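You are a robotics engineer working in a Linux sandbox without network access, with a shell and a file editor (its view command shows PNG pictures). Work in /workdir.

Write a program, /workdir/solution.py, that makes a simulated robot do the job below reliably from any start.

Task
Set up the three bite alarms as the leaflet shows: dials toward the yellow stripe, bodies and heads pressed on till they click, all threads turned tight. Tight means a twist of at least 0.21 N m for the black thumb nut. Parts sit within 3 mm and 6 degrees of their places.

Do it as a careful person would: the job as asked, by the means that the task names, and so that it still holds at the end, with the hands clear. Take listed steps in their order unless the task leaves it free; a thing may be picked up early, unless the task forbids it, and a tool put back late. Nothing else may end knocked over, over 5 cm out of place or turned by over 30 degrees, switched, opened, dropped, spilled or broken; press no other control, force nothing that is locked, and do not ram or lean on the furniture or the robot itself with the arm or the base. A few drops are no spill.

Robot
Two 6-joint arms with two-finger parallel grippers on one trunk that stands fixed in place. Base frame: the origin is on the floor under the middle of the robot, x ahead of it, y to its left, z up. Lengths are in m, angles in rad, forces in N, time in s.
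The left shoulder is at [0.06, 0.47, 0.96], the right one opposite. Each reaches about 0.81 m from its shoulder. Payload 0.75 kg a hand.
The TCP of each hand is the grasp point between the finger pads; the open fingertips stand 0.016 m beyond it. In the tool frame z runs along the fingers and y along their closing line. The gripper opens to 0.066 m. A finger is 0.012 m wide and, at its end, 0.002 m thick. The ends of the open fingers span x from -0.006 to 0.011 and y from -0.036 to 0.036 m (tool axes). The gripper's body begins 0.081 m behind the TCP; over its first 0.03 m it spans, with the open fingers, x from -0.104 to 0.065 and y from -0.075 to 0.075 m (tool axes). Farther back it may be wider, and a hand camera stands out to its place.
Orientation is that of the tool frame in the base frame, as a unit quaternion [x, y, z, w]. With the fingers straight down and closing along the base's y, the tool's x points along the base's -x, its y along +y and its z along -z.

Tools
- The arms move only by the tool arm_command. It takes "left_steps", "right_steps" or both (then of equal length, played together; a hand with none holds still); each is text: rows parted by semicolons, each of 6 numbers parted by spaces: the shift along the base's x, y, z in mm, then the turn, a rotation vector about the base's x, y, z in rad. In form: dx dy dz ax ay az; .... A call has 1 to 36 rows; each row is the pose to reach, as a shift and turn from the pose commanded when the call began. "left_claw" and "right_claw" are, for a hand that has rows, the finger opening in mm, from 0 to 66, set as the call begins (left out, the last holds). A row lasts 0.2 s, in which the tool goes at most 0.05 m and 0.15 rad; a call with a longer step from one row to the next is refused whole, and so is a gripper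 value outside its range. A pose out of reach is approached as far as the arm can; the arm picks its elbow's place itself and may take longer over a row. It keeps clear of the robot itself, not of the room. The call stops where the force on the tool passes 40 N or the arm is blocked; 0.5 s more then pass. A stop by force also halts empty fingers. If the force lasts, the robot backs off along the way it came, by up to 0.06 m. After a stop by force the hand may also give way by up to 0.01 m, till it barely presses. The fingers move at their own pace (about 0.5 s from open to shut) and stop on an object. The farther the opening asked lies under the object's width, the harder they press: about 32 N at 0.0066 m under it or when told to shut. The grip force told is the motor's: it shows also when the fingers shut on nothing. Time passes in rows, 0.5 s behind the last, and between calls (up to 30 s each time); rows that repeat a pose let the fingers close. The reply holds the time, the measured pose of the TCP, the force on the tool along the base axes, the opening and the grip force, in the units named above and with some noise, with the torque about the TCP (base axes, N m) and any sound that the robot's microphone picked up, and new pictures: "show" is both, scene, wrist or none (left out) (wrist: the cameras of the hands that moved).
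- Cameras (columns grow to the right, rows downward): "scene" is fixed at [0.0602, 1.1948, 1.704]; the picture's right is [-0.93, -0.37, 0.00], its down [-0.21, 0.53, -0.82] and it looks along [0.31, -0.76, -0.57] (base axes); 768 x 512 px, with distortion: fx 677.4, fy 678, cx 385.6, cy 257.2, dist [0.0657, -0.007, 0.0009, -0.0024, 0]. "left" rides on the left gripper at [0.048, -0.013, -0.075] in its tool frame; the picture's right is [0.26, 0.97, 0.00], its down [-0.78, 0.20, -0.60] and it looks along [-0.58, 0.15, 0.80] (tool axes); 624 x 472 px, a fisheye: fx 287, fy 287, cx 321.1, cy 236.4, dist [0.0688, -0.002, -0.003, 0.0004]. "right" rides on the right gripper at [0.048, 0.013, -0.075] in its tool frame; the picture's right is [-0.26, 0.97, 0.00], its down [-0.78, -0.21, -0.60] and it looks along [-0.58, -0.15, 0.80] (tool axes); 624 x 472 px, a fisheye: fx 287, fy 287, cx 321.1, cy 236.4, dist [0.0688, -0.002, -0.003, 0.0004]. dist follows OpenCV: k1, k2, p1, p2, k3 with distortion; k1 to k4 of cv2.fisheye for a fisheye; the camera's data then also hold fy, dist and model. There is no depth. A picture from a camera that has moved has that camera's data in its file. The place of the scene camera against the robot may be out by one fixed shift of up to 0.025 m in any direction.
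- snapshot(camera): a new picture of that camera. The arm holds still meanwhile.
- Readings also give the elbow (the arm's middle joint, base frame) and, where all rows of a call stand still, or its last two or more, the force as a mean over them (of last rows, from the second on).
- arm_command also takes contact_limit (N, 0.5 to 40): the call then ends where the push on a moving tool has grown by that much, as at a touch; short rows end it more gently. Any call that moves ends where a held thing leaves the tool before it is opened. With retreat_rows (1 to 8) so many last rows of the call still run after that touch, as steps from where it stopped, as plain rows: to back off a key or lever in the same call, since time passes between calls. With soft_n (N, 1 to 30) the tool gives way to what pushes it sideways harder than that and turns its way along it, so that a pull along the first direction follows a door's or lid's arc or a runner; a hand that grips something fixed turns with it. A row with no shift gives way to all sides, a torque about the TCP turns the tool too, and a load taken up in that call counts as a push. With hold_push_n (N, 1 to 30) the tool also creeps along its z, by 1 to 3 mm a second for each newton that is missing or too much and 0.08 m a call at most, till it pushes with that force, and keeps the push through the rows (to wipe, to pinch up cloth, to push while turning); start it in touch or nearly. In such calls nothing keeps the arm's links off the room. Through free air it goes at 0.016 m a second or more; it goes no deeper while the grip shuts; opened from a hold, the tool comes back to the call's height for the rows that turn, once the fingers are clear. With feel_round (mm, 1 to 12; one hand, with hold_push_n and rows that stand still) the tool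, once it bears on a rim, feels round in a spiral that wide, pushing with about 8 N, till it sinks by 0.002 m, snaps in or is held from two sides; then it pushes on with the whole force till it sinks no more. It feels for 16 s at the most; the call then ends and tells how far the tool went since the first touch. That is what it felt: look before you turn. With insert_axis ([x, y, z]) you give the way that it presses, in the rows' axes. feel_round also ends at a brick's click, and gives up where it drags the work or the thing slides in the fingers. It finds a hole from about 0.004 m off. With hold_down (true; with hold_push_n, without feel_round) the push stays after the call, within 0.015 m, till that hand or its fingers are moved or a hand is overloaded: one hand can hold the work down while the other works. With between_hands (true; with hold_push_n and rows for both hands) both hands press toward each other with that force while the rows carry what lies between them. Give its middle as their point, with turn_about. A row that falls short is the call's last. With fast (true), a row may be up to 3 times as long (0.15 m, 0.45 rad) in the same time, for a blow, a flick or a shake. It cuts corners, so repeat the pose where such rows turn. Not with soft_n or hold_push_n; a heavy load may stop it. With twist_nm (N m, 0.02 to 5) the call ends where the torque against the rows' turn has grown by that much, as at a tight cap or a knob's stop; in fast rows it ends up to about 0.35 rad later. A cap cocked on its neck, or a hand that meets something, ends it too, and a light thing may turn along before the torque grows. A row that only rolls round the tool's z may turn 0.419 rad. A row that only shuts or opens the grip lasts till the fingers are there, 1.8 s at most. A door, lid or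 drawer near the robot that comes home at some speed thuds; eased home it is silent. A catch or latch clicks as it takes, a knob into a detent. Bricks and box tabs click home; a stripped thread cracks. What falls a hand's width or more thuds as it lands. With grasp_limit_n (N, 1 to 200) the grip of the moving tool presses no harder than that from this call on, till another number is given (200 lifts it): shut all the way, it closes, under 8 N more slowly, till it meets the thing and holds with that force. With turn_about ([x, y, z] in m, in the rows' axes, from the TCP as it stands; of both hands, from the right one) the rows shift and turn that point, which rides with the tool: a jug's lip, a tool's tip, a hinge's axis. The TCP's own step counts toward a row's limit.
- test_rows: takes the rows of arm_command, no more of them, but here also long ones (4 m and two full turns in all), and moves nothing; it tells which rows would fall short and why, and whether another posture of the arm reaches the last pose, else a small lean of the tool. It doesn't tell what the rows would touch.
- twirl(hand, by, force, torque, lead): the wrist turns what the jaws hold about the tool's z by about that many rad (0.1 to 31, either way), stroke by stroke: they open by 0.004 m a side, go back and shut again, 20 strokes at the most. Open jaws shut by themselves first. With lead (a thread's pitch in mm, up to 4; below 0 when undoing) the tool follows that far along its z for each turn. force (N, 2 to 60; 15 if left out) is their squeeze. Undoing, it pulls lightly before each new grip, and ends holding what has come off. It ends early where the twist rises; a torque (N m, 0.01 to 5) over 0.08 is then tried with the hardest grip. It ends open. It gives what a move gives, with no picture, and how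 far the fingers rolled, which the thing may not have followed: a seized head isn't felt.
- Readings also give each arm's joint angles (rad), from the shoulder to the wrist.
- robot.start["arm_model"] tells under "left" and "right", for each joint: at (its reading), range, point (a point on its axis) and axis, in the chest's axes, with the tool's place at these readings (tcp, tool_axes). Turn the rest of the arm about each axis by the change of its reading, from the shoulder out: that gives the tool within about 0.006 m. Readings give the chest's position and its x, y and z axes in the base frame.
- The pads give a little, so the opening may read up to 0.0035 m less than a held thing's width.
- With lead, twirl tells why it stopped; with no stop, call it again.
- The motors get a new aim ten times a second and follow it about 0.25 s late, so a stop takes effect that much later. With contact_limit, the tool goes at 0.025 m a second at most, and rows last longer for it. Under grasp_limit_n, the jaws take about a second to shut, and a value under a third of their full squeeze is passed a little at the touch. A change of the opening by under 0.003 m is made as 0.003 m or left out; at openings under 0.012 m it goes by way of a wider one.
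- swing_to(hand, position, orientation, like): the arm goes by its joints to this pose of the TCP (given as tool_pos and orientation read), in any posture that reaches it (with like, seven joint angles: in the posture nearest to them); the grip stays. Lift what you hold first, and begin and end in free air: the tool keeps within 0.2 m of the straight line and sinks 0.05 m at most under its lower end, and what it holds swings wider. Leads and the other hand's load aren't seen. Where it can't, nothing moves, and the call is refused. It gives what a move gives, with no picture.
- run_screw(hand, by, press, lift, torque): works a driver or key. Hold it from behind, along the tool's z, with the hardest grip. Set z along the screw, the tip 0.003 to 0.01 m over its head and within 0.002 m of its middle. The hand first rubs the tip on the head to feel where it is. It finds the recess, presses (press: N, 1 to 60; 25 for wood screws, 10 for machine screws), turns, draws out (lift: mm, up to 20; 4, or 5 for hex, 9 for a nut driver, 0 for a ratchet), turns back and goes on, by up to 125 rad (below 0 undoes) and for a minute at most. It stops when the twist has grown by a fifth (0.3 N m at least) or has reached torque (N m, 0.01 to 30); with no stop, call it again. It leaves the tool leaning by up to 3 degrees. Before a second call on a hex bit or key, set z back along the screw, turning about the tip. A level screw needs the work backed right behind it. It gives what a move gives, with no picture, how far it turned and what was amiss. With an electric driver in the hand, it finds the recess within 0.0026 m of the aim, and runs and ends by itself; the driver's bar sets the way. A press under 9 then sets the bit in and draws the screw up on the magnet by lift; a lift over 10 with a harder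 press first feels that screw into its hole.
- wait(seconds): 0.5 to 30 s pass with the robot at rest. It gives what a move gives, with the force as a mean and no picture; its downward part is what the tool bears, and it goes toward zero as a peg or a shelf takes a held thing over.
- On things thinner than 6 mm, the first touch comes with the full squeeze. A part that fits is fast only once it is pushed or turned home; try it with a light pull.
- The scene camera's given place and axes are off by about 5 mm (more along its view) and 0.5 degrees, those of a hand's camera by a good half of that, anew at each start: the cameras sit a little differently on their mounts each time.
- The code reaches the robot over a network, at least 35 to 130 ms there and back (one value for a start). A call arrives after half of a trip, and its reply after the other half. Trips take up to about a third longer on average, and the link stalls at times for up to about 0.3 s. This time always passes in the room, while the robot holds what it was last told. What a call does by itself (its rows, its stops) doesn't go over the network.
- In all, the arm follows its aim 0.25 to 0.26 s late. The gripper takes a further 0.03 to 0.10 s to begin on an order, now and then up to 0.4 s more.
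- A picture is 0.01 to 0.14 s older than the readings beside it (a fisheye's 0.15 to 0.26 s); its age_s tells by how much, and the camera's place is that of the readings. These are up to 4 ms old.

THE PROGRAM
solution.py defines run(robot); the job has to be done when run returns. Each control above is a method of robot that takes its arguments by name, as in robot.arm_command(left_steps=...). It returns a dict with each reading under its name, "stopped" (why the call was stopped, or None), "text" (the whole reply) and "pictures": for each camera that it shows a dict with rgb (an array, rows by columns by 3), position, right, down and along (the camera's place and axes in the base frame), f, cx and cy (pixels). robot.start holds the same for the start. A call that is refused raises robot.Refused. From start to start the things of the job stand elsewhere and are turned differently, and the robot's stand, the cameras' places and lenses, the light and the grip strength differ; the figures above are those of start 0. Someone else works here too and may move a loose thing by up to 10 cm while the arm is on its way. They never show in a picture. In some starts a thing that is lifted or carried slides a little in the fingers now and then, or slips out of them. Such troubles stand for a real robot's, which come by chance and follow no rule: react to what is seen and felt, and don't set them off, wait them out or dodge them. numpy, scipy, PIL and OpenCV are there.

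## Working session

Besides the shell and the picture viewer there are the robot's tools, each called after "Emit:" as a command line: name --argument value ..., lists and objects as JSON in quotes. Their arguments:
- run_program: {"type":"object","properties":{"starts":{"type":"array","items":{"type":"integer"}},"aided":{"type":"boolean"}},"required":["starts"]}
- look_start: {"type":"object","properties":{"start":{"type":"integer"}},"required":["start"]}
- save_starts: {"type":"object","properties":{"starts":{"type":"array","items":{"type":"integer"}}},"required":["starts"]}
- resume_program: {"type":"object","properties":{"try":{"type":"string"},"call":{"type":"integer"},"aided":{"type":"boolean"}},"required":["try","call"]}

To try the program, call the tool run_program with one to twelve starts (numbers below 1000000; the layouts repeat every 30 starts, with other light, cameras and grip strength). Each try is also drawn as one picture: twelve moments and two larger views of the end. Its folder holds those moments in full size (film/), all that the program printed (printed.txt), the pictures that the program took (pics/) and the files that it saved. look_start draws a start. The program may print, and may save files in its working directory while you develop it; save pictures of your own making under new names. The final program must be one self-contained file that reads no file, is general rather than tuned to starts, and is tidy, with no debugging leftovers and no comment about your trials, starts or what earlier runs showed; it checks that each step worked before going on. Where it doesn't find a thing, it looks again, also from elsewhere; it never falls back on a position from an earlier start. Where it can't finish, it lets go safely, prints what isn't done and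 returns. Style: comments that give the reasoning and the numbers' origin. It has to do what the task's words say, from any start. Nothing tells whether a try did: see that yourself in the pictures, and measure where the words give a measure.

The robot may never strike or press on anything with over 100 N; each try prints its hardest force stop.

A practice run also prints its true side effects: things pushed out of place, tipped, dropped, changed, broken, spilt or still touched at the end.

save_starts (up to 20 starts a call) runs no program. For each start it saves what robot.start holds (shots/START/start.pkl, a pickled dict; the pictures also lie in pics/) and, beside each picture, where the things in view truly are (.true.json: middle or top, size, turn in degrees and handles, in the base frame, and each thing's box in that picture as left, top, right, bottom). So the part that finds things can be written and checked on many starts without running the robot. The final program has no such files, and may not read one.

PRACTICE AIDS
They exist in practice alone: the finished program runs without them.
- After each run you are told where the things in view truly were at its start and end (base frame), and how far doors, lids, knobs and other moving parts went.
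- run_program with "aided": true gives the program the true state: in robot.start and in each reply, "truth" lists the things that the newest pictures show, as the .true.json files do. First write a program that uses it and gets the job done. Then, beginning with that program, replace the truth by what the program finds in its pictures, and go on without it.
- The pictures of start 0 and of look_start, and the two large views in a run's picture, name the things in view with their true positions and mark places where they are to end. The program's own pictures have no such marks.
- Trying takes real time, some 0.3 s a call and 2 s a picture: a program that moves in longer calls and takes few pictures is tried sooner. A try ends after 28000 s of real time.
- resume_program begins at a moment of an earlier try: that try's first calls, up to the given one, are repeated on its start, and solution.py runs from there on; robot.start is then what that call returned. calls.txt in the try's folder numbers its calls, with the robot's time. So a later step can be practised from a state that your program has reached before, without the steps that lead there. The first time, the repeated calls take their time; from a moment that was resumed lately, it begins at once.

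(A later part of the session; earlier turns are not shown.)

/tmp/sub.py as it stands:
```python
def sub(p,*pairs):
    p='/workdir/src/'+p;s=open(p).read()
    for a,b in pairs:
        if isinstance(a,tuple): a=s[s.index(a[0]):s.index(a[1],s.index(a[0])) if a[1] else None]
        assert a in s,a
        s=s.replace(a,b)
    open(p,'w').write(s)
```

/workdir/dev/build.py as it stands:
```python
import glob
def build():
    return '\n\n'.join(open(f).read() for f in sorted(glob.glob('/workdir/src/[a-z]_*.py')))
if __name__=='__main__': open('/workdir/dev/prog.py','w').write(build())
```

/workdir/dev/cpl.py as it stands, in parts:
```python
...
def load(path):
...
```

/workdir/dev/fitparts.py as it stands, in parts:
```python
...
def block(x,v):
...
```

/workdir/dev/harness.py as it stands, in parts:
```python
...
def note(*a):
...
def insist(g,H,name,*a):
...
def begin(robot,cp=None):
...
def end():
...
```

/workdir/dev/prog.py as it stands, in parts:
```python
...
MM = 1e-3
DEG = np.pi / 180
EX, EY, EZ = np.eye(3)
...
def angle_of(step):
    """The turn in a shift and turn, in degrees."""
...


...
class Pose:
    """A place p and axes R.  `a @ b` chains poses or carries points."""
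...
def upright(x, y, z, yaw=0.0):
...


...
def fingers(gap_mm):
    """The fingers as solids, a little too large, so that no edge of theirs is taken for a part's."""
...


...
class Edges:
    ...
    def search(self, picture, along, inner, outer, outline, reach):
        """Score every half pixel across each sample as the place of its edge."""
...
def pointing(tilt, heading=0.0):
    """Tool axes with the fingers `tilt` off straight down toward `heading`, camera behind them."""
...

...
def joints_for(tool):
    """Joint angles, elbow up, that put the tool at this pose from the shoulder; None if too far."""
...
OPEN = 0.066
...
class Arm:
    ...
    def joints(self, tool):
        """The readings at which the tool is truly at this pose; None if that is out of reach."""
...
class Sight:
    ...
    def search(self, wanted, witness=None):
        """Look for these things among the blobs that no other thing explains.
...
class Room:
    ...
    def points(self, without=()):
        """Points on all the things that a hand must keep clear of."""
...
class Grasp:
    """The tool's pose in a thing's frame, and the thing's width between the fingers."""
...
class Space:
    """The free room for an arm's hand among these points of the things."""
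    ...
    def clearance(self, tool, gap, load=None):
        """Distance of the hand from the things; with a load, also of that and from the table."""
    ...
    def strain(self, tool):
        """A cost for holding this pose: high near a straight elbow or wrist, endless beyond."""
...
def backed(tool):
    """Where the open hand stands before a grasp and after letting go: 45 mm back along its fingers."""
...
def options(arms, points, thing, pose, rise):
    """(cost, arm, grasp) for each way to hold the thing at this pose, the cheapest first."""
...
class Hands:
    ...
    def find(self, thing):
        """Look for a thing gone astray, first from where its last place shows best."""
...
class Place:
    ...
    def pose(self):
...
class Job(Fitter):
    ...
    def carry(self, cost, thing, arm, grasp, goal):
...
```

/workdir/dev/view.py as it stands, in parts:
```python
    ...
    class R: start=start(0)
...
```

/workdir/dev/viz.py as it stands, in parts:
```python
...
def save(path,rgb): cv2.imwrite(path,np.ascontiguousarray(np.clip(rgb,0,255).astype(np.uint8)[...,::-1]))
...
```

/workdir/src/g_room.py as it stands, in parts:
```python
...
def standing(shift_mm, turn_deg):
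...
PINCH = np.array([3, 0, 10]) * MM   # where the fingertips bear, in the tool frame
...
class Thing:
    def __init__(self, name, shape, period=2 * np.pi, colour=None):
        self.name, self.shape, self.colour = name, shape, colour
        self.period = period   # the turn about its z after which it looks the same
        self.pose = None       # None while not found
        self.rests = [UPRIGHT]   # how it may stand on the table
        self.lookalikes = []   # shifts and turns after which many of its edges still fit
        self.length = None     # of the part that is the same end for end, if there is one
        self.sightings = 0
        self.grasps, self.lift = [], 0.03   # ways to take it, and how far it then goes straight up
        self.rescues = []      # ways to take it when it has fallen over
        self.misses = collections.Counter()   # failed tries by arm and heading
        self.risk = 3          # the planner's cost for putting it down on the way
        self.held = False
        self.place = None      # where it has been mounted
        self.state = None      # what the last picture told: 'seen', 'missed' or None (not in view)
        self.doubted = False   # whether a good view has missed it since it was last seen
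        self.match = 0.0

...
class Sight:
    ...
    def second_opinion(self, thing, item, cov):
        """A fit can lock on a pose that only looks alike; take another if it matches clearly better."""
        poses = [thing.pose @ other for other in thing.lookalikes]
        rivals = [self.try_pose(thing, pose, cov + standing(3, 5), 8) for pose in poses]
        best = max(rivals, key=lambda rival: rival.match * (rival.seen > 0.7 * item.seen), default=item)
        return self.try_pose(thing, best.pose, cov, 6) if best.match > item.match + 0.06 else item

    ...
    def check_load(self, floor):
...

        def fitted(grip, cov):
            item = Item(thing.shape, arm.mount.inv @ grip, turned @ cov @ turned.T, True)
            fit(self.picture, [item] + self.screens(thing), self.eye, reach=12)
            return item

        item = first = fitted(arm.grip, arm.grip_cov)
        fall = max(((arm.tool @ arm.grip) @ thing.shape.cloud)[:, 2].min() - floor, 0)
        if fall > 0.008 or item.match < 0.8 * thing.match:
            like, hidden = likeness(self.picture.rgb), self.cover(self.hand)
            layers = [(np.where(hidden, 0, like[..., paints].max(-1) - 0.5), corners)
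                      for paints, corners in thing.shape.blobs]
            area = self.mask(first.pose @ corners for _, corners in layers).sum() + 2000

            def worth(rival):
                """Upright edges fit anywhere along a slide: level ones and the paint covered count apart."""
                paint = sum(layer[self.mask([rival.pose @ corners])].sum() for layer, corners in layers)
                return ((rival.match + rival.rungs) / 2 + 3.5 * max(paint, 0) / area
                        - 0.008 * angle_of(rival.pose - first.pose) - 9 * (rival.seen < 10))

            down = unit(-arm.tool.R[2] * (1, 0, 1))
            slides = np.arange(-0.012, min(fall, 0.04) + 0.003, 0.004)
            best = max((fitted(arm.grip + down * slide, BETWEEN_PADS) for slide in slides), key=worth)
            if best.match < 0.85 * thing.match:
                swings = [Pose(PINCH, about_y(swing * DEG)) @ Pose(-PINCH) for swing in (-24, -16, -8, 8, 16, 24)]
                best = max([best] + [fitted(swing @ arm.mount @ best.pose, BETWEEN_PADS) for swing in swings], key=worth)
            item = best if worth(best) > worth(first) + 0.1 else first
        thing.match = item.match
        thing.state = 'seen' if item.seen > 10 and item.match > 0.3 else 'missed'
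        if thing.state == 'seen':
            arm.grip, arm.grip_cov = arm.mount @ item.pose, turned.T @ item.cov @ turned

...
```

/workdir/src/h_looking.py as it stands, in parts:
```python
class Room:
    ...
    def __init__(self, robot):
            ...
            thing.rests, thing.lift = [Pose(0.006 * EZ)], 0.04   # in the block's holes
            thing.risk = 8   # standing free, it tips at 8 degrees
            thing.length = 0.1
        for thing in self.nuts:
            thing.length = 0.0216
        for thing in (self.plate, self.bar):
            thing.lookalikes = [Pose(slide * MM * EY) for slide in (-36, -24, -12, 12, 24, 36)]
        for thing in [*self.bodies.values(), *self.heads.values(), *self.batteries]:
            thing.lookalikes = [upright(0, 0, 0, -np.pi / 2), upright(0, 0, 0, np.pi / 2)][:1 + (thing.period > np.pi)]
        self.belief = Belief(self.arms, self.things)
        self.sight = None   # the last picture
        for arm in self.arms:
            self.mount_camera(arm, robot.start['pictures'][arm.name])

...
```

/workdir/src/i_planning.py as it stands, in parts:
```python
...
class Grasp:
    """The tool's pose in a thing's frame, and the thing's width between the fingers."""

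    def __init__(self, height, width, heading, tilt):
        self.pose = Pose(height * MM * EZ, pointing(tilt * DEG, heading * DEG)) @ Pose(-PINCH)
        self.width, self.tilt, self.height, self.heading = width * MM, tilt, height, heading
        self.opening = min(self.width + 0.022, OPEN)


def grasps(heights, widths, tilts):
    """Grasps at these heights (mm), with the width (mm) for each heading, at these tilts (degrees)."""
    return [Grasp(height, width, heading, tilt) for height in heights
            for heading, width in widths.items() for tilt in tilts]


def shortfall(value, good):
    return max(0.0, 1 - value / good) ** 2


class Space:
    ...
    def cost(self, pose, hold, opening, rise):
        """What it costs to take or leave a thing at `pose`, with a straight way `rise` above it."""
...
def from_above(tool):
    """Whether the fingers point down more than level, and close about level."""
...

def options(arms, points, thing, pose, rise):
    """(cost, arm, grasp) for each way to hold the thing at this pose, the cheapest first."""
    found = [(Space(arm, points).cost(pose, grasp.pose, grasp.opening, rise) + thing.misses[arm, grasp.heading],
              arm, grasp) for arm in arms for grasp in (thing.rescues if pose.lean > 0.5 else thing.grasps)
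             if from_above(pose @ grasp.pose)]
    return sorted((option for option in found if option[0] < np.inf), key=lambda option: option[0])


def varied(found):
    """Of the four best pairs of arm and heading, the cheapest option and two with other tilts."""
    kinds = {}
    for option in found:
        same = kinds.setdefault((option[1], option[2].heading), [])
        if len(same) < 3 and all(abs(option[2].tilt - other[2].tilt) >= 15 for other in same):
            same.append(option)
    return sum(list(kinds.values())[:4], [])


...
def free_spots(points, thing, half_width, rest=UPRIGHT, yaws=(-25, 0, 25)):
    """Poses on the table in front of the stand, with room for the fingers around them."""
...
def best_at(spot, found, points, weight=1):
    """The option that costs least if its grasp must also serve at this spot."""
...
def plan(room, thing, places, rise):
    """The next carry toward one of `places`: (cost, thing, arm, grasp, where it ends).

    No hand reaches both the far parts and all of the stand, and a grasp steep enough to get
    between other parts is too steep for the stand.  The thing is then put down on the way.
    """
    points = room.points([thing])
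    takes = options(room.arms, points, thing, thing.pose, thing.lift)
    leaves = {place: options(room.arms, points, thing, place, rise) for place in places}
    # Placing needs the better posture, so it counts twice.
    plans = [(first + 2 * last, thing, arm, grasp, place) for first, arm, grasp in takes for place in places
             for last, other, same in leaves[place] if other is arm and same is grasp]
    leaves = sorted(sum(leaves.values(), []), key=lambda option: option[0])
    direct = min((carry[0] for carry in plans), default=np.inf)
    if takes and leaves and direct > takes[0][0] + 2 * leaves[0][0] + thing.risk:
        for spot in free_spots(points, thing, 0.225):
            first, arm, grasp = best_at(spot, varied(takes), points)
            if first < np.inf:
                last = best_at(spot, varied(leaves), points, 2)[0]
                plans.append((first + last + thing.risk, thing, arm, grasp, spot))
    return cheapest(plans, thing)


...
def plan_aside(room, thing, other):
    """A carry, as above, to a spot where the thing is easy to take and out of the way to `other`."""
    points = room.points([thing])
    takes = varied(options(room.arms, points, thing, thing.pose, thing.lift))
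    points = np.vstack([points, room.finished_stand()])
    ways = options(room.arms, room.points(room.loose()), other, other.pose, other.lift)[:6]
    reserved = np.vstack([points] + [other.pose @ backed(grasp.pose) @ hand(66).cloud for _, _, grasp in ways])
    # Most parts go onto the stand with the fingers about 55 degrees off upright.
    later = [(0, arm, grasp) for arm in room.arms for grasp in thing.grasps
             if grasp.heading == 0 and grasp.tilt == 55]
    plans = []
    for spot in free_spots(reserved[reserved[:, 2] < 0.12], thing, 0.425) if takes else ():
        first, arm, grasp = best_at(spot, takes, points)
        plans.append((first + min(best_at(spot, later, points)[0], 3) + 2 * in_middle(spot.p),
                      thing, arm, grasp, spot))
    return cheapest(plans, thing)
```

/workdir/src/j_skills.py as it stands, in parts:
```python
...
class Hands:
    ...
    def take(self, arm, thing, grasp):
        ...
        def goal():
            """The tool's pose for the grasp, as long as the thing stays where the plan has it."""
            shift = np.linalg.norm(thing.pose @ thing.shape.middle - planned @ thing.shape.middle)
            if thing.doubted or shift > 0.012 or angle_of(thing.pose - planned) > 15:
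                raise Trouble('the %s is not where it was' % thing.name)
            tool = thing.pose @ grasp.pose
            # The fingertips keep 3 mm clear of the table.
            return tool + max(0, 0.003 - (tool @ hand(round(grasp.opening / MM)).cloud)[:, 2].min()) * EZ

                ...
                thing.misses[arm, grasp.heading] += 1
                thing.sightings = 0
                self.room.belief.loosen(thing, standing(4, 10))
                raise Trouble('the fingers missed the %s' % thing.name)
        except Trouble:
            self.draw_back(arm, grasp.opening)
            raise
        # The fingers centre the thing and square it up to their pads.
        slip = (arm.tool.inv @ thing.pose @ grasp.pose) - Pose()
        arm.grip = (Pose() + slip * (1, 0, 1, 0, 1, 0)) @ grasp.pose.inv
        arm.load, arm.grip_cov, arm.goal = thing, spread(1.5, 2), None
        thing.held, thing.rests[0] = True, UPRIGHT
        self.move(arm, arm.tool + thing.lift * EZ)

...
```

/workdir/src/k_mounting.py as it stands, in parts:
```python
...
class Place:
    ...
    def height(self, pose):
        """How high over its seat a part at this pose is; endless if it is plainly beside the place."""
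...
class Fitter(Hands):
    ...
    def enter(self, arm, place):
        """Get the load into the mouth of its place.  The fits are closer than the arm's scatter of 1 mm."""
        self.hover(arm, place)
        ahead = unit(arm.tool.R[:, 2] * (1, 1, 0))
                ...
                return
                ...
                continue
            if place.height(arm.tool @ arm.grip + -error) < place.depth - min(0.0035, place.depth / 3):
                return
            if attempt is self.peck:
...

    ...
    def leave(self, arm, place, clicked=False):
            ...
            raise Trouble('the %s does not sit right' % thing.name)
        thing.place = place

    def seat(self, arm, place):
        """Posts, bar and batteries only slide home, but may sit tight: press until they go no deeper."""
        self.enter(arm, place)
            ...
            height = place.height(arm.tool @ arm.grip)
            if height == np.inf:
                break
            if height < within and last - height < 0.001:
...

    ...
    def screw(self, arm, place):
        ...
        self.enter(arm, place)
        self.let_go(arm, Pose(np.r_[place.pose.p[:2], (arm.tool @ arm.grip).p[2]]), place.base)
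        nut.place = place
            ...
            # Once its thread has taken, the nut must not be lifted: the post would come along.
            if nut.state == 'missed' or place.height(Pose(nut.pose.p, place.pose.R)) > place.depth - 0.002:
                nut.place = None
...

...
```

```bash
cd /workdir; grep -h HEARD runs/026_start*/notes.txt | cut -c11-70 | sort | uniq -c; sed -n '/^ 62   put/,/^ 9[0-9] take/p' runs/026_start21/notes.txt | cut -c1-170; grep -n -B8 -A4 "Mz.*force" runs/026_start29/notes.txt | cut -c1-130 | tail -32; tail -12 runs/026_start27/notes.txt | cut -c1-150; ls runs/026_start27; cat dev/cpl.py
```

```text
     57 heard: snap
 62   put [ 480. -100.    0.] [-0.4  0.1  0.  -0.  -0.  -3.2] seen 0.85
 62 take post right 0 55 60 [ 480. -100.    0.]
 69   SLID [ 1.1 -2.3 -2.1  1.  -0.6  1. ] gap 15.0 seen 0.71
 69   took gap 15.0 [-1.5 -2.1 -0.6  1.  -0.8  1. ] m0.71
 71   enter peck [ 2.4  0.  34.3  0.  -0.4  0.7] F [-5.5 -8.2  8.4] m0.77 base seen 0.56 TRUE [-4.  2. 32.] err [ 6. -2.  2.] t0
 72   enter peck [-1.4  1.4 33.8 -0.3 -1.6 -0.7] F [0.6 0.7 8.2] m0.71 base seen 0.59 TRUE [-8.  3. 32.] err [ 5. -1.  2.] t0
 76   SLID [ 1.1  0.   0.5 -0.5 12.9 -0. ] gap 15.0 seen 0.66
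 76   enter feel [-5.4 -0.4 28.1 -0.2 10.7  0.2] F [-5.7 -8.1 -0.7] m0.66 base seen 0.63 TRUE [ 2.  1. 31.] err [ 5. -1. -4.] t9
 77   enter peck [-1.4  3.9 28.9 -0.  -2.  -0. ] F [1.8 2.5 6.9] m0.64 base seen 0.80 TRUE [-7.  5. 32.] err [ 3. -1. -3.] t2
 81   SLID [ 1.1  0.9 -3.2  0.2  7.3 -1.8] gap 15.0 seen 0.44
 81   enter feel [-9.1 -4.  26.1 -1.7  5.5  0.3] F [-3.1 -4.4 -0.3] m0.44 base seen 0.77 TRUE [-2. -2. 32.] err [-1. -0. -6.] t10
 82   SLID [0. 0. 0. 0. 0. 0.] gap 15.0 missed 0.22
 82   seat [10.6 -1.1 18.2  0.5 -1.3 -0.1] F [-1.1 -9.  17.9] m0.22 base seen 0.52 TRUE [12. -1. 29.] err [ -3.  -1. -11.] t21
 83   SLID [0. 0. 0. 0. 0. 0.] gap 15.0 missed 0.20
 83   seat [10.2 -1.3 13.1  0.8 -1.1 -0.2] F [ 3.7 -3.1 18.5] m0.20 base seen 0.55 TRUE [15. -2. 28.] err [ -6.  -0. -15.] t23
 84   SLID [0. 0. 0. 0. 0. 0.] gap 15.0 missed 0.23
 84   seat [ 6.5 -1.9 -1.4  1.1 -0.  -0.3] F [13.5 10.  15.4] m0.23 base seen 0.58 TRUE [23. -4. 24.] err [-17.   1. -25.] t31
 85   SLID [0. 0. 0. 0. 0. 0.] gap 15.0 missed 0.21
 85   seat [ 1.4 -1.2 -8.   0.9  1.   0.1] F [14.6 11.  15.1] m0.21 base seen 0.69 TRUE [26. -3. 22.] err [-24.   1. -30.] t35
 85 PRINT right post: the post does not go home
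 86   SLID [0. 0. 0. 0. 0. 0.] gap 15.0 missed 0.16
 87   SLID [0. 0. 0. 0. 0. 0.] gap 15.0 missed 0.17
 88   SLID [0. 0. 0. 0. 0. 0.] gap 15.0 missed 0.15
 90   SLID [0. 0. 0. 0. 0. 0.] gap 15.0 missed 0.24
 91   SLID [0. 0. 0. 0. 0. 0.] gap 15.0 missed 0.23
 93   doubt post 0.10
 93   put [330. 150.   0.] [-0.  -0.8  0.   0.   0.  -0.3] missed 0.10
 97   MOVED post [330.  149.2   0. ] [  5.8 128.9   6.7  89.6   4.3   8.4] 0.66
 99 FOUND post [342. 241.   5.] up [-0.1 -1.  -0. ] z [-0.1  1.  -0. ] m0.94 seen False ([0.335, 0.24, 0.748], 110.0, 90)
 99 take green head left 0 10 26 [378. 252.  -0.]
127-323   stroke Mz 0.20 gap 28.3 
128-325   nut [0.4 1.6 1.6] seen 0.76 0.871 129.0
129-327   stroke Mz 0.11 gap 28.3 
130-329   nut [0.3 1.7 1.3] seen 0.75 0.871 49.0
131-331   stroke Mz 0.19 gap 28.1 
132-333   nut [0.4 1.7 1. ] seen 0.78 0.87 -16.0
133-335   stroke Mz 0.50 gap 27.9 
134-337   nut [0.4 1.8 1.1] seen 0.75 0.87 -35.0
135:339   stroke Mz -0.21 gap 28.1 stopped in row 10 (right hand): the force on the tool passed its limit at 4
136-342   nut [0.5 1.7 1.3] seen 0.76 0.87 -35.0
137:344   stroke Mz -0.28 gap 28.1 stopped in row 9 (right hand): the force on the tool passed its limit at 40
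138-347   nut [0.5 1.8 1. ] seen 0.78 0.87 -36.0
139:349   stroke Mz -0.25 gap 27.9 stopped in row 10 (right hand): the force on the tool passed its limit at 4
140-352   nut [0.5 1.8 1. ] seen 0.78 0.87 -36.0
141-354   stroke Mz 0.56 gap 28.3 
142-356   nut [0.6 1.9 1. ] seen 0.79 0.87 -37.0
143:358   stroke Mz -0.24 gap 27.8 stopped in row 10 (right hand): the force on the tool passed its limit at 4
144-361   nut [0.5 1.9 0.9] seen 0.86 0.87 -37.0
145-363   stroke Mz 0.47 gap 28.2 
146-365   nut [0.5 1.9 0.9] seen 0.75 0.87 -37.0
147-366 == red body clock 1246 real 1722 wait 1584
428   seat [-1.   0.1  1.3  0.2 -0.4  0.1] F [ 1.  -2.7 18.6] m0.92 base seen 0.88 TRUE [ 0.  0. -1.] err [-1. -0.  2.] t1
430   left [-0.1 -0.3  1.3  0.2 -0.7 -0.9] seen 0.93
430 == blue battery clock 1465 real 2023 wait 1836
430 PRINT blue battery: no way to take the battery to its place
430 PRINT blue battery: no way to take the battery to its place
430 PRINT blue battery: no way to take the battery to its place
430 PRINT blue battery: no way to take the battery to its place
430 PRINT blue battery: no way to take the battery to its place
430 PRINT blue battery: no way to take the battery to its place
430 PRINT Not done: blue battery did not work out.  Not mounted: red head, green head, blue head, battery.
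430 == withdrawing clock 1465 real 2025 wait 1836
431 == end clock 1473 real 2031 wait 1841
calls.txt
cp_013_survey.pkl
cp_023_making_way.pkl
cp_047_left_post.pkl
cp_058_right_post.pkl
cp_069_bar.pkl
cp_185_left_nut.pkl
cp_329_right_nut.pkl
cp_340_red_body.pkl
cp_361_green_body.pkl
cp_384_blue_body.pkl
cp_408_red_battery.pkl
cp_430_green_battery.pkl
cp_431_withdrawing.pkl
film
film.png
log.pkl
notes.txt
pics
printed.txt
solution.py
"""load a checkpoint without a robot"""
import sys,glob;sys.path.insert(0,'/workdir/dev')
from harness import *
import harness
def load(path):
    class R: start=pickle.load(open('/workdir/shots/0/start.pkl','rb'))
    os.chdir('/tmp');return begin(R,glob.glob(path)[0])[1]
```

```bash
cd /workdir; python dev/view.py 026_start21 54 55 71; cp /tmp/a.png /tmp/a1.png; python dev/view.py 026_start26 467 468 472;  python -c "
from PIL import Image
ims=[Image.open('/tmp/a%s.png'%i) for i in (1,'')];s=Image.new('RGB',(ims[0].width,sum(i.height for i in ims)))
for k,i in enumerate(ims): s.paste(i,(0,k*i.height))
s.save('/tmp/a.png')"; cat > /tmp/b27.py <<'E'
import sys;sys.path.insert(0,'/workdir/dev')
from cpl import *
J=load('/workdir/runs/026_start27/cp_430*');R=J.room
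t=[b for b in R.batteries if not b.place][0];print(t.pose.p*1000,t.pose.yaw/DEG,R.block.pose.p,R.block.pose.yaw/DEG)
for pts,n in ((R.points([t]),'all'),(np.array([-9*EZ]),'none')):
    print(n,[(round(c,1),a.name,g.heading,g.tilt) for c,a,g in options(R.arms,pts,t,t.pose,t.lift)][:14])
a=R.arms[1];S=Space(a,R.points([t]))
for g in t.grasps:
    tool=t.pose@g.pose
    if S.strain(tool)<np.inf: print(g.heading,g.tilt,'strain %.1f %.1f %.1f'%(S.strain(tool),S.strain(tool+.03*EZ),S.strain(backed(tool))),'clear',[round(1000*S.clearance(w,g.opening)) for w in (tool,backed(tool))])
E
python /tmp/b27.py
```

```text
[ 751.4 -261.     0. ] -38.74698204692343 [ 0.6 -0.3  0. ] 0.17605264201778262
all []
none []
```

View /tmp/a.png

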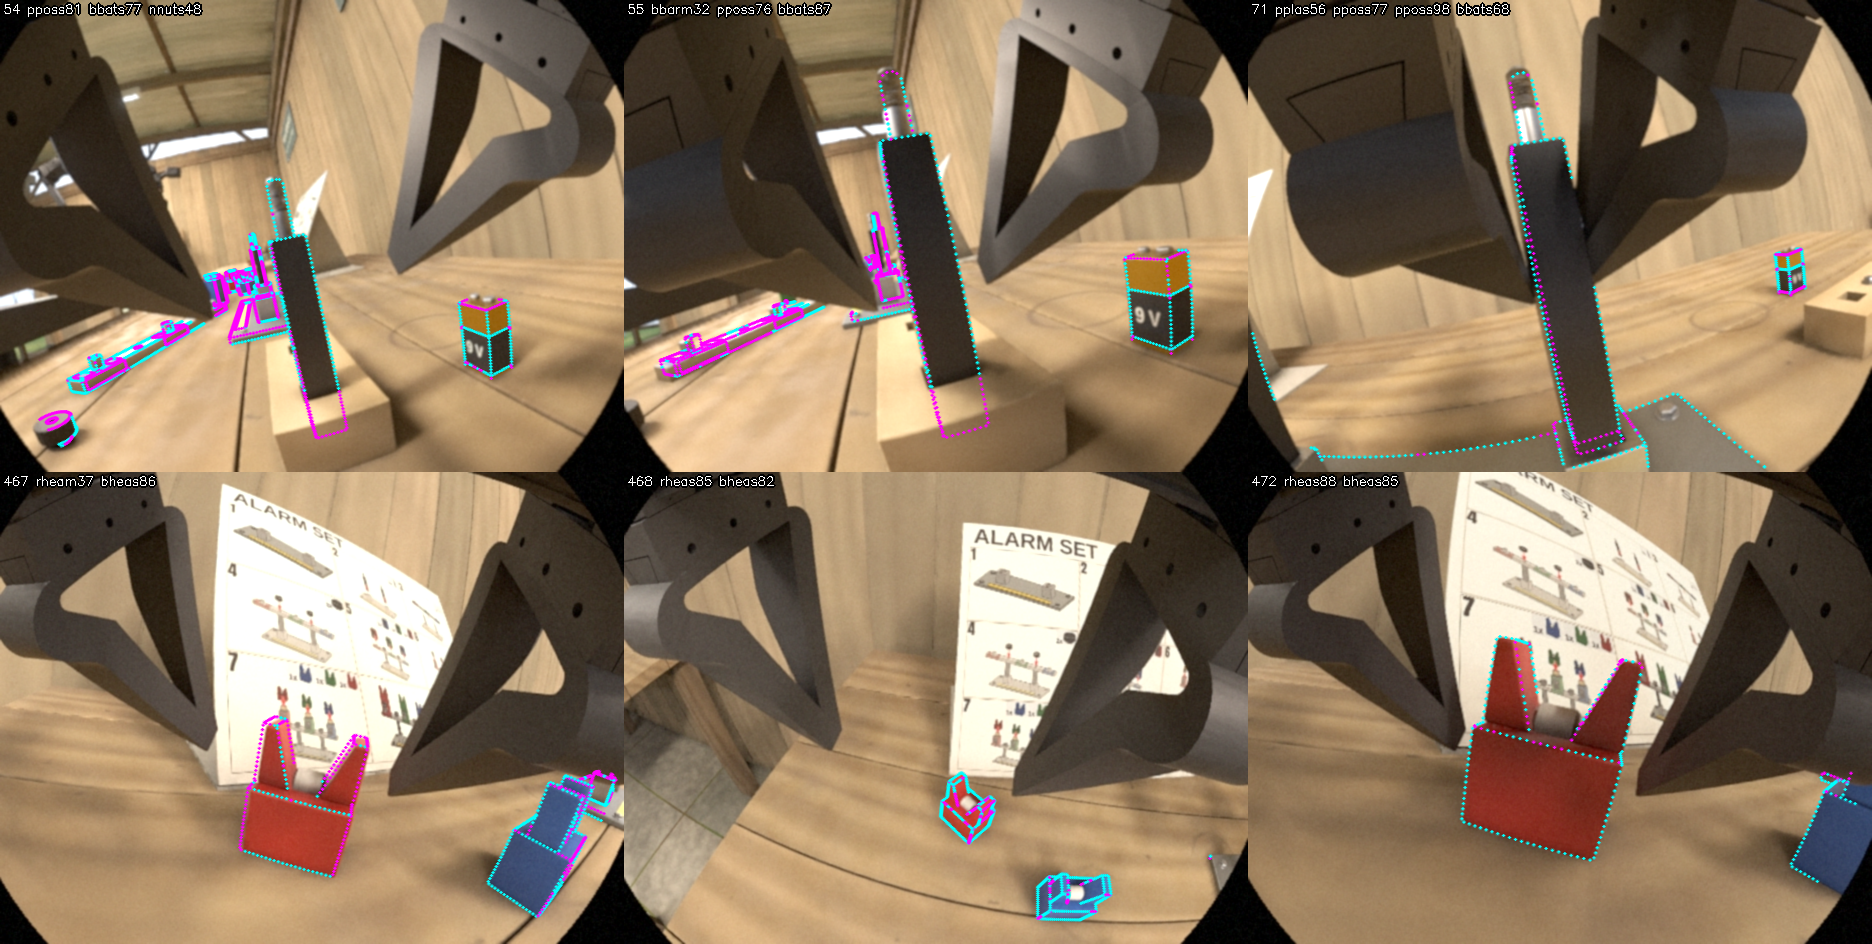

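```bash
cd /workdir; cat >> /tmp/b27.py <<'E'
np.set_printoptions(precision=2)
print(a.limits.T,a.errors[9:15]*1000)
for h in (0,90):
  for tilt in (40,50,60,70,75,80):
    g=Grasp(38,26,h,tilt);tool=t.pose@g.pose;print(h,tilt,joints_for(tool+-a.shoulder),a.joints(tool),'clear',[round(1000*S.clearance(w,g.opening)) for w in (tool,backed(tool))])
E
python /tmp/b27.py; python - <<'E'
import pickle,json,glob,numpy as np
for n in range(30):
    f=glob.glob('/workdir/shots/%d/pics/*scene*.true.json'%n)
    if not f: continue
    T=json.load(open(f[0]));T=T['things'] if isinstance(T,dict) else T
    for x in T:
        c=x['centre']
        if 'battery' in x['name'] and np.hypot(c[0]-.06,abs(c[1])-.47)>.64: print(n,c[:2],round(np.hypot(c[0]-.06,abs(c[1])-.47),3),x['yaw']+90,round(np.degrees(np.arctan2(c[1]+.47,c[0]-.06))))
E
```

```text
[ 751.4 -261.     0. ] -38.74698204692343 [ 0.6 -0.3  0. ] 0.17605264201778262
all []
none []
[[-3.04 -1.81  0.04 -3.04 -1.82 -3.04]
 [ 3.04  1.21  3.1   3.04  2.19  3.04]] [ 0.92  1.51 -0.85  1.02  0.13 -0.89]
0 40 None None clear [12, 12]
0 50 None None clear [-8, -23]
0 60 None None clear [-22, -32]
0 70 None None clear [-29, -44]
0 75 None None clear [-29, -44]
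0 80 None None clear [-29, -44]
90 40 None None clear [24, 45]
90 50 [ 0.14  1.31  0.48  0.8   0.81 -1.16] None clear [14, 32]
90 60 [ 0.12  1.26  0.69  1.2   0.71 -1.55] None clear [0, 16]
90 70 [ 0.1   1.28  0.77  1.57  0.74 -1.9 ] None clear [-14, 7]
90 75 [ 0.09  1.31  0.77  1.71  0.78 -2.03] None clear [-14, 5]
90 80 [ 0.09  1.35  0.76  1.84  0.83 -2.14] None clear [-14, -3]
9 [0.737, -0.351] 0.687 -19.0 10
11 [0.73, -0.352] 0.68 -29.0 10
16 [0.671, -0.255] 0.648 19.0 19
16 [0.714, -0.32] 0.671 38.0 13
17 [0.702, -0.25] 0.679 -14.0 19
21 [0.715, -0.28] 0.682 -2.0 16
25 [0.73, -0.398] 0.674 -38.0 6
27 [0.74, -0.264] 0.711 -39.0 17
```

```bash
cd /workdir; cat > /tmp/ent.py <<'E'
import re,glob,sys,numpy as np,collections
rows=collections.defaultdict(list)
for f in sorted(sum((glob.glob('/workdir/runs/%s_*/notes.txt'%r) for r in sys.argv[1:]),[])):
    L=[l for l in open(f) if 'SLID' not in l and 'doubt' not in l];step=''
    for i,l in enumerate(L):
        if '==' in l: step=l.split()[3] if l.split()[3]!='clock' else 'bar'
        m=re.search(r'enter (\w+) \[(.*?)\]',l)
        if m and 'enter' not in L[i+1] and 'HEARD' not in L[i-1]:
            v=np.array(m[2].split(),float);rest=''.join(L[i+1:i+7]).split('==')[0]
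            rows[step].append('%s%.1f/%.1f/%.0f%s'%('F' if m[1]=='feel' else '',np.hypot(*v[:2]),np.linalg.norm(v[3:]),v[2],'!!' if 'PRINT' in rest else ''))
for k,v in rows.items(): print(k,' '.join(sorted(v,key=lambda s:s[0]=='F')))
E
python /tmp/ent.py 026; grep -h -A14 "== .* head" runs/026_start2[2459]/notes.txt | grep "enter\|HEARD\|==.*head" | cut -c1-135 | sed 's/base seen//' | head -70
```

```text
post 1.2/1.3/22 1.4/0.3/23 0.7/1.6/26 1.2/1.0/23 1.8/0.8/23 1.4/0.4/23 0.9/0.5/23 1.7/1.0/24 0.7/1.3/25 0.9/0.8/23 0.9/0.9/24 1.0/0.2/21 0.4/1.1/24 1.0/1.4/23 2.1/5.5/25 F3.0/3.8/13 F9.9/5.8/26!! F3.9/2.4/0 F2.5/2.7/-0 F2.8/2.3/15 F3.8/3.1/7
bar 3.9/2.3/9 3.5/1.5/10 3.3/2.4/11 4.0/2.4/8 4.6/2.2/11 4.6/5.3/14 3.7/2.1/10 2.9/1.5/13 3.5/1.8/8 3.8/2.3/8
nut 1.7/0.5/7 0.7/0.2/8 1.1/0.5/8 0.4/0.8/8 0.9/0.9/7 0.5/0.5/8 0.4/0.4/7 0.8/0.3/7 0.8/0.2/7 0.8/0.7/8 1.2/1.0/8 0.7/0.3/9 0.4/0.8/7 0.5/0.7/8 0.3/0.2/7 0.4/0.3/8 0.3/0.5/8 0.8/0.4/8 0.9/0.5/8 0.5/0.7/8
body 1.2/0.3/7 0.5/0.9/8 0.6/0.5/6 1.1/0.5/7 0.7/0.5/7 0.6/1.5/2 0.4/1.7/4 0.7/0.4/8 0.5/0.3/6 1.0/0.7/6 0.6/0.7/4 1.1/0.5/4 1.7/1.1/4 0.1/0.4/3 0.9/0.8/4 1.1/1.6/6 0.5/0.1/7 1.0/0.7/5 1.0/0.6/5 0.6/0.1/5 0.9/1.6/12 1.0/1.0/4 0.9/0.8/6 0.7/0.4/7 1.0/0.5/5 0.5/0.6/6 0.6/0.3/6 0.8/0.6/6 1.1/0.7/5 F3.0/2.2/0
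battery 3.3/1.9/15 1.4/0.8/13 2.5/1.3/14 2.9/1.6/13 2.0/1.1/13 1.4/0.5/13 2.7/1.6/15 2.2/1.0/13 2.3/1.6/12 2.6/1.1/15 1.9/0.8/14 2.1/1.0/12 3.2/1.5/17 2.2/0.7/16 2.1/0.7/15 1.0/1.0/20 2.8/0.7/17 1.9/1.0/14 2.6/1.2/12 2.8/1.1/17 2.1/0.9/16 1.2/1.0/17 2.6/1.0/12 2.7/1.3/15 F1.3/2.5/2 F0.1/3.2/1 F0.7/1.5/1 F0.7/4.1/2 F1.3/1.8/2
head 0.8/0.7/1 0.4/0.4/1 0.1/0.2/1 0.3/0.5/1 0.2/0.1/1 0.1/0.5/2 0.2/0.3/1 0.4/0.6/1 0.9/1.0/1 1.9/1.1/4 0.4/0.6/1 0.1/0.3/1 0.7/0.3/1 0.8/0.4/1 0.2/0.2/1 0.5/0.2/1 0.6/0.6/0 0.4/0.4/1 0.6/0.5/1 0.4/0.4/1 0.8/0.2/1 F1.0/4.2/2!! F1.0/1.3/2 F0.4/1.3/2 F0.8/0.4/2 F2.2/2.2/2 F0.3/2.9/2 F4.9/3.1/2!! F1.2/1.7/2
477 == red head clock 1652 real 2278 wait 2026
485   enter peck [ 0.3  0.9  3.8  0.  -0.   0. ] F [-3.2  0.4  7.2] m0.68  0.75 TRUE [1. 1. 3.] err [-1. -0.  0.] t1
486   enter peck [ 0.1  0.1  1.6 -0.2  0.5 -0.1] F [-0.3  0.3  6.9] m0.68  0.87 TRUE [1. 0. 0.] err [-1.  0.  1.] t2
488 HEARD heard: snap
491 == green head clock 1693 real 2336 wait 2081
499   enter peck [ 1.2  1.6  4.5  0.1 -0.1  0. ] F [-2.3  2.   8.9] m0.78  0.89 TRUE [2. 2. 3.] err [-1. -0.  1.] t1
500   enter peck [ 0.9 -0.8  4.6 -0.1 -0.4  0.1] F [ 3.7 -5.4 10.3] m0.77  0.87 TRUE [ 1. -1.  3.] err [-0.  0.  1.] t1
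504   enter feel [ 1.2 -0.   3.3 -1.2  5.8 -3.3] F [-4.3  3.7 -4.3] m0.73  0.83 TRUE [4. 0. 2.] err [0. 1. 1.] t8
505   enter peck [-0.3  0.2  4.3  0.2  0.1  0.4] F [ 0.9 -1.1  7.4] m0.75  0.88 TRUE [0. 0. 3.] err [-0.  0.  1.] t1
509   enter feel [ 0.2  0.3  2.1 -0.8  0.7 -0.7] F [ 0.4 -0.4 -0.5] m0.68  0.90 TRUE [0. 1. 1.] err [ 1. -0.  1.] t2
511 HEARD heard: snap
514 == blue head clock 1786 real 2505 wait 2242
531   enter peck [ 0.2  0.1  1.  -0.2 -0.2  0.2] F [3.2 3.8 7.8] m0.61  0.88 TRUE [0. 0. 0.] err [0. 0. 1.] t0
533 HEARD heard: snap
436 == red head clock 1525 real 2124 wait 1936
445   enter peck [ 0.4  2.1  3.9  0.1 -0.1  0. ] F [-9.3  4.8  7. ] m0.60  0.69 TRUE [2. 2. 3.] err [-2.  0.  1.] t0
446   enter peck [ 0.4  0.   3.4  0.3 -0.3  0.2] F [ 6.5 -3.5 13.8] m0.65  0.60 TRUE [2. 0. 2.] err [-2. -0.  1.] t1
450   enter feel [-0.4 -1.7  3.6  0.1 -2.5 -0.3] F [ 7.1 -4.9  3.9] m0.66  0.71 TRUE [-1. -2.  3.] err [-1.  0.  0.] t1
451   enter peck [-0.1  1.9  3.7 -0.1 -1.   0.4] F [-2.1  1.2  8.3] m0.61  0.72 TRUE [0. 3. 3.] err [-1. -1.  0.] t1
453 HEARD heard: snap
455   enter feel [ 1.8 -0.1 -0.3  0.7 -0.3 -0. ] F [ 5.7 -4.2  1.5] m0.64  0.66 TRUE [ 2.  0. -1.] err [-0. -0.  0.] t2
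458 == green head clock 1607 real 2271 wait 2077
475   enter peck [ 1.8  0.6  4.   0.  -0.5 -0.2] F [-4.8  5.7  6.6] m0.77  0.88 TRUE [2. 1. 3.] err [-1. -0.  1.] t0
476   enter peck [-1.2 -0.7  3.8  0.3 -0.4 -0.3] F [ 1.1 -1.8  7.5] m0.78  0.89 TRUE [-1. -1.  3.] err [-0.  0.  1.] t0
480   enter feel [ 2.2 -0.1  2.4 -0.2  2.  -0.9] F [-8.4  7.6 -1.8] m0.66  0.87 TRUE [4. 0. 1.] err [-1.  0.  1.] t5
482 HEARD heard: snap
485 == blue head clock 1696 real 2411 wait 2205
502   enter peck [ 1.6  0.3  3.7 -0.1  0.1  0. ] F [0.5 1.  8.8] m0.82  0.86 TRUE [1. 0. 3.] err [1. 0. 0.] t0
503   enter peck [ 0.3  0.2  0.8 -0.4 -0.1  0.4] F [1.7 3.  9.4] m0.66  0.88 TRUE [0. 0. 0.] err [0. 0. 0.] t0
505 HEARD heard: snap
421 == red head clock 1544 real 2149 wait 1965
429   enter peck [-0.   0.7  3.6  1.3  0.8  0.3] F [-8.6  1.6  5.6] m0.67  0.77 TRUE [0. 0. 3.] err [ 0. -0.  0.] t2
430   enter peck [ 1.7  0.6  5.1 -2.2  0.   0.7] F [ 7.1  0.1 11. ] m0.75  0.73 TRUE [2. 2. 4.] err [-0. -0.  1.] t3
434   enter feel [ 0.6 -1.   3.5 -4.1 -0.9  2.7] F [ 5.4 -1.9  0.4] m0.62  0.76 TRUE [0. 0. 1.] err [0. 1. 2.] t1
435   enter peck [-0.1 -1.   7.4 -0.9 -0.4  0.3] F [-8.4  3.2  7. ] m0.68  0.77 TRUE [-1. -3.  4.] err [1. 2. 3.] t5
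439   enter feel [-0.3 -0.1  2.2 -1.5 -1.4  2.1] F [-0.8 -0.2 -1.9] m0.66  0.77 TRUE [-1.  0.  1.] err [-0.  1.  1.] t1
441 HEARD heard: snap
444 == green head clock 1629 real 2296 wait 2107
458   enter peck [ 0.7  0.8  4.3  0.2 -0.4 -0.1] F [-6.5  7.   6.2] m0.83  0.86 TRUE [1. 1. 3.] err [-1. -0.  1.] t1
459   enter peck [-0.1 -0.1  1.2  0.2 -0.1  0.2] F [-4.7  5.5  5.1] m0.70  0.89 TRUE [0. 0. 0.] err [-0. -0.  1.] t1
460 HEARD heard: snap
463 == blue head clock 1694 real 2388 wait 2186
478   enter peck [-0.7 -0.2  1.1  0.   0.2 -0.2] F [-2.8 -2.9  5.9] m0.66  0.85 TRUE [-1. -1.  0.] err [0. 1. 1.] t0
481 HEARD heard: snap
484 == red head clock 1648 real 2320 wait 2123
492   enter peck [ 0.5  0.8  4.  -0.5  0.2  0. ] F [-2.   0.8  8.2] m0.73  0.76 TRUE [2. 1. 3.] err [-1.  0.  1.] t1
493   enter peck [ 1.5 -2.3  4.1 -0.5 -0.   0.9] F [-4.9  1.6  7.8] m0.73  0.79 TRUE [ 2. -2.  3.] err [-1. -0.  1.] t0
497   enter feel [ 1.9  4.5  2.2 -2.6  1.6 -0.4] F [-11.7   2.6  -1.9] m0.67  0.79 TRUE [3. 6. 2.] err [-0. -0. -0.] t4
516   enter peck [-0.1 -0.4  3.9 -0.5  0.1  0. ] F [-5.5  2.   7.2] m0.75  0.79 TRUE [ 1. -1.  3.] err [-1.  1.  1.] t1
517   enter peck [-0.3  0.2  1.3 -0.4  0.1  0.1] F [-2.5  0.5  6.7] m0.70  0.85 TRUE [0. 0. 0.] err [-0.  0.  1.] t1
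519 HEARD heard: snap
522 == green head clock 1764 real 2510 wait 2300
529   enter peck [ 1.2 -0.1  4.4  0.1 -0.7  0.2] F [ 1.1 -3.3  8.1] m0.86  0.90 TRUE [1. 0. 3.] err [-0. -0.  1.] t1
530   enter peck [ 0.6 -0.1  4.4  0.1 -0.5  0.2] F [-0.   0.   9.2] m0.86  0.90 TRUE [1. 0. 3.] err [-1. -0.  1.] t1
534   enter feel [ 1.1 -0.4  1.5 -1.5 -0.6 -0.5] F [-2.3 -0.8  0.7] m0.75  0.83 TRUE [1. 1. 1.] err [-0. -1.  0.] t2
537 HEARD heard: snap
540 == blue head clock 1832 real 2621 wait 2405
555   enter peck [-0.7  0.3  1.1 -0.   0.2  0.1] F [-1.5 -1.6  5.5] m0.67  0.88 TRUE [0. 0. 0.] err [-1.  0.  1.] t1
558 HEARD heard: snap
```

```bash
cd /workdir; PYTHONPATH=/tmp python - <<'E'
from sub import sub
sub('g_room.py',
("        self.lookalikes = []   # shifts and turns after which many of its edges still fit\n","        self.lookalikes = [Pose()]   # shifts and turns after which many of its edges still fit\n"),
("cov + standing(3, 5), 8) for pose in poses]","cov + standing(3, 5), 10) for pose in poses]"),
("""        if fall > 0.008 or item.match < 0.8 * thing.match:
""","""        usual = max(thing.match, 0.6)
        if fall > 0.008 or item.match < 0.8 * usual:
"""),
("best.match < 0.85 * thing.match","best.match < 0.85 * usual"))
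sub('h_looking.py',
("""            thing.lookalikes = [upright(0, 0, 0, -np.pi / 2), upright(0, 0, 0, np.pi / 2)][:1 + (thing.period > np.pi)]
""","""            thing.lookalikes += [upright(0, 0, 0, yaw) for yaw in np.arange(np.pi / 2, thing.period, np.pi)]
"""))
sub('k_mounting.py',
("""            if place.height(arm.tool @ arm.grip + -error) < place.depth - min(0.0035, place.depth / 3):
""","""            # Feeling round can also cock it on the rim with one side down; that is not in.
            cocked = attempt is self.feel and (np.linalg.norm(off[:2]) > 0.0025 or angle_of(off) > 3)
            sunk = place.depth - place.height(arm.tool @ arm.grip + -error)
            if sunk > (0.008 if cocked else min(0.0035, place.depth / 3)):
"""),
("""        thing.place = place

    def seat""","""        thing.place = place
        place.base.lookalikes = []   # the fit proves where the base is

    def seat"""),
("            if height == np.inf:\n","            if height == np.inf or arm.load.state != 'seen':\n"),
("Pose(np.r_[place.pose.p[:2], (arm.tool @ arm.grip).p[2]]), place.base)","place.pose + ((arm.tool @ arm.grip) - place.pose)[2] * EZ, place.base)"),
("place.height(Pose(nut.pose.p, place.pose.R)) >","place.height(nut.pose) >"))
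sub('i_planning.py',
(('    """The tool\'s pose in a thing','def grasps'),'''    """The tool's pose in a thing's frame, and the thing's width between the fingers.

    The fingers may come up to it by a `skew` off square; shutting, they turn it square.
    """

    def __init__(self, height, width, heading, tilt, skew=0):
        self.height, self.heading, self.tilt = height, heading, tilt
        self.pose = Pose(height * MM * EZ, pointing(tilt * DEG, heading * DEG)) @ Pose(-PINCH)
        self.approach = upright(0, 0, 0, skew * DEG) @ self.pose
        self.width = width * MM
        self.opening = min(self.width + 0.022 + abs(skew) / 3 * MM, OPEN)

    def askew(self, skew):
        return Grasp(self.height, self.width / MM, self.heading, self.tilt, skew)


'''),
(("def options(arms","def varied"),'''def options(arms, points, thing, pose, rise, skew=0):
    """(cost, arm, grasp) for each way to hold the thing at this pose, the cheapest first."""
    usable = [grasp.askew(skew) if skew else grasp
              for grasp in (thing.rescues if pose.lean > 0.5 else thing.grasps)
              if from_above(pose @ grasp.pose)]
    found = [(Space(arm, points).cost(pose, grasp.approach, grasp.opening, rise)
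              + thing.misses[arm, grasp.heading] + abs(skew) / 4, arm, grasp)
             for arm in arms for grasp in usable]
    return sorted((option for option in found if option[0] < np.inf), key=lambda option: option[0])


def ways_to_take(arms, points, thing):
    """The options where the thing stands.  At the end of the arm's reach there may be only skew ones."""
    def having(*skews):
        found = sum((options(arms, points, thing, thing.pose, thing.lift, skew) for skew in skews), [])
        return sorted(found, key=lambda option: option[0])

    found = having(0)
    if not found and not options(arms, FAR_OFF, thing, thing.pose, thing.lift):
        return having(-28, -21, -14, -7, 7, 14, 21, 28)
    return found


'''),
("""    takes = options(room.arms, points, thing, thing.pose, thing.lift)
    leaves""","""    takes = ways_to_take(room.arms, points, thing)
    leaves"""),
("takes = varied(options(room.arms, points, thing, thing.pose, thing.lift))","takes = varied(ways_to_take(room.arms, points, thing))"))
sub('i_planning.py',("""    found = having(0)
    if not found and not options(arms, FAR_OFF, thing, thing.pose, thing.lift):
        return having(-28, -21, -14, -7, 7, 14, 21, 28)
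    return found
""","""    return having(0) or having(-28, -21, -14, -7, 7, 14, 21, 28)
"""))
sub('j_skills.py',
("            tool = thing.pose @ grasp.pose\n","            tool = thing.pose @ grasp.approach\n"),
("(arm.tool.inv @ thing.pose @ grasp.pose)","(arm.tool.inv @ thing.pose @ grasp.approach)"))
E
python dev/build.py
cat > /tmp/b27.py <<'E'
import sys;sys.path.insert(0,'/workdir/dev')
from cpl import *
J=load('/workdir/runs/026_start27/cp_430*');R=J.room
t=[b for b in R.batteries if not b.place][0];p=t.pose
for dx in (-11,-5,0,5,10):
  t.pose=p+dx*MM*EX
  print(dx,[(round(float(c),1),g.heading,g.tilt,round((g.approach@g.pose.inv).yaw/DEG)) for c,a,g in ways_to_take(R.arms,R.points([t]),t)][:8])
E
python /tmp/b27.py
```

```text
-11 [(13.5, 90, 55, 0), (14.2, 90, 50, 0)]
-5 [(10.1, 90, 50, -14), (10.3, 90, 55, -14), (11.3, 90, 45, -21), (11.3, 90, 50, -21), (12.7, 90, 45, -28), (13.6, 90, 55, -7), (13.9, 90, 50, -7), (14.8, 90, 45, -14)]
0 [(10.6, 90, 55, -14), (11.5, 90, 50, -21), (12.2, 90, 55, -21), (13.3, 90, 45, -28), (14.6, 90, 50, -14), (14.7, 90, 55, -7), (15.4, 90, 50, -7), (16.2, 90, 45, -21)]
5 [(12.0, 90, 50, -21), (12.3, 90, 55, -21), (15.3, 90, 55, -14), (15.6, 90, 50, -14), (16.0, 90, 55, -7), (17.4, 90, 45, -21), (18.2, 90, 45, -28), (21.2, 0, 55, 28)]
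10 [(13.0, 90, 55, -21), (16.5, 90, 55, -14), (17.0, 90, 50, -21), (17.3, 90, 50, -14), (19.3, 90, 45, -21), (19.6, 90, 45, -28)]
```

```bash
cd /workdir; PYTHONPATH=/tmp python - <<'E'
from sub import sub
sub('i_planning.py',
(("    def having(*skews):","def varied"),'''    found = options(arms, points, thing, thing.pose, thing.lift)
    if not found or found[0][0] > 9:
        for skew in thing.skews:
            found += options(arms, points, thing, thing.pose, thing.lift, skew)
    return sorted(found, key=lambda option: option[0])


'''))
sub('g_room.py',("        self.rescues = []      # ways to take it when it has fallen over\n","        self.rescues = []      # ways to take it when it has fallen over\n        self.skews = ()        # degrees by which the fingers may turn it as they shut\n"))
sub('h_looking.py',("np.arange(np.pi / 2, thing.period, np.pi)]\n","np.arange(np.pi / 2, thing.period, np.pi)]\n            thing.skews = (-28, -21, -14, -7, 7, 14, 21, 28)\n"))
E
python dev/build.py
cat > dev/x10.py <<'E'
"""far battery, and forced skews"""
from harness import *
import harness
def skews(robot):
    link,job=begin(robot);room=job.room;job.insist('survey',job.survey)
    try:
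        far=max(room.batteries,key=lambda t:t.pose.p[0])
        def go():
            job.find(far);c=plan_aside(room,far,room.bar);note('skew',round((c[3].approach@c[3].pose.inv).yaw/DEG),'cost %.1f'%c[0]);job.carry(*c)
        job.insist('far',go)
        for i,(t,skew) in enumerate([(far,28),(far,-21),(room.heads['green'],21)]):
            def go():
                job.find(t);pts=room.points([t]);takes=varied(options(room.arms,pts,t,t.pose,t.lift,skew))
                c=min(((*best_at(s,takes,pts),s) for s in free_spots(pts,t,.425)),key=lambda c:c[0]);note('skew',skew);job.carry(c[0],t,*c[1:])
            job.insist('skew %d'%i,go)
    except Exception: note(traceback.format_exc());print(traceback.format_exc()[-400:])
    end()
E
cat > solution.py <<'E'
import sys;sys.path.insert(0,'/workdir/dev')
from x10 import skews
def run(robot): skews(robot)
E
```

```text
(no output)
```

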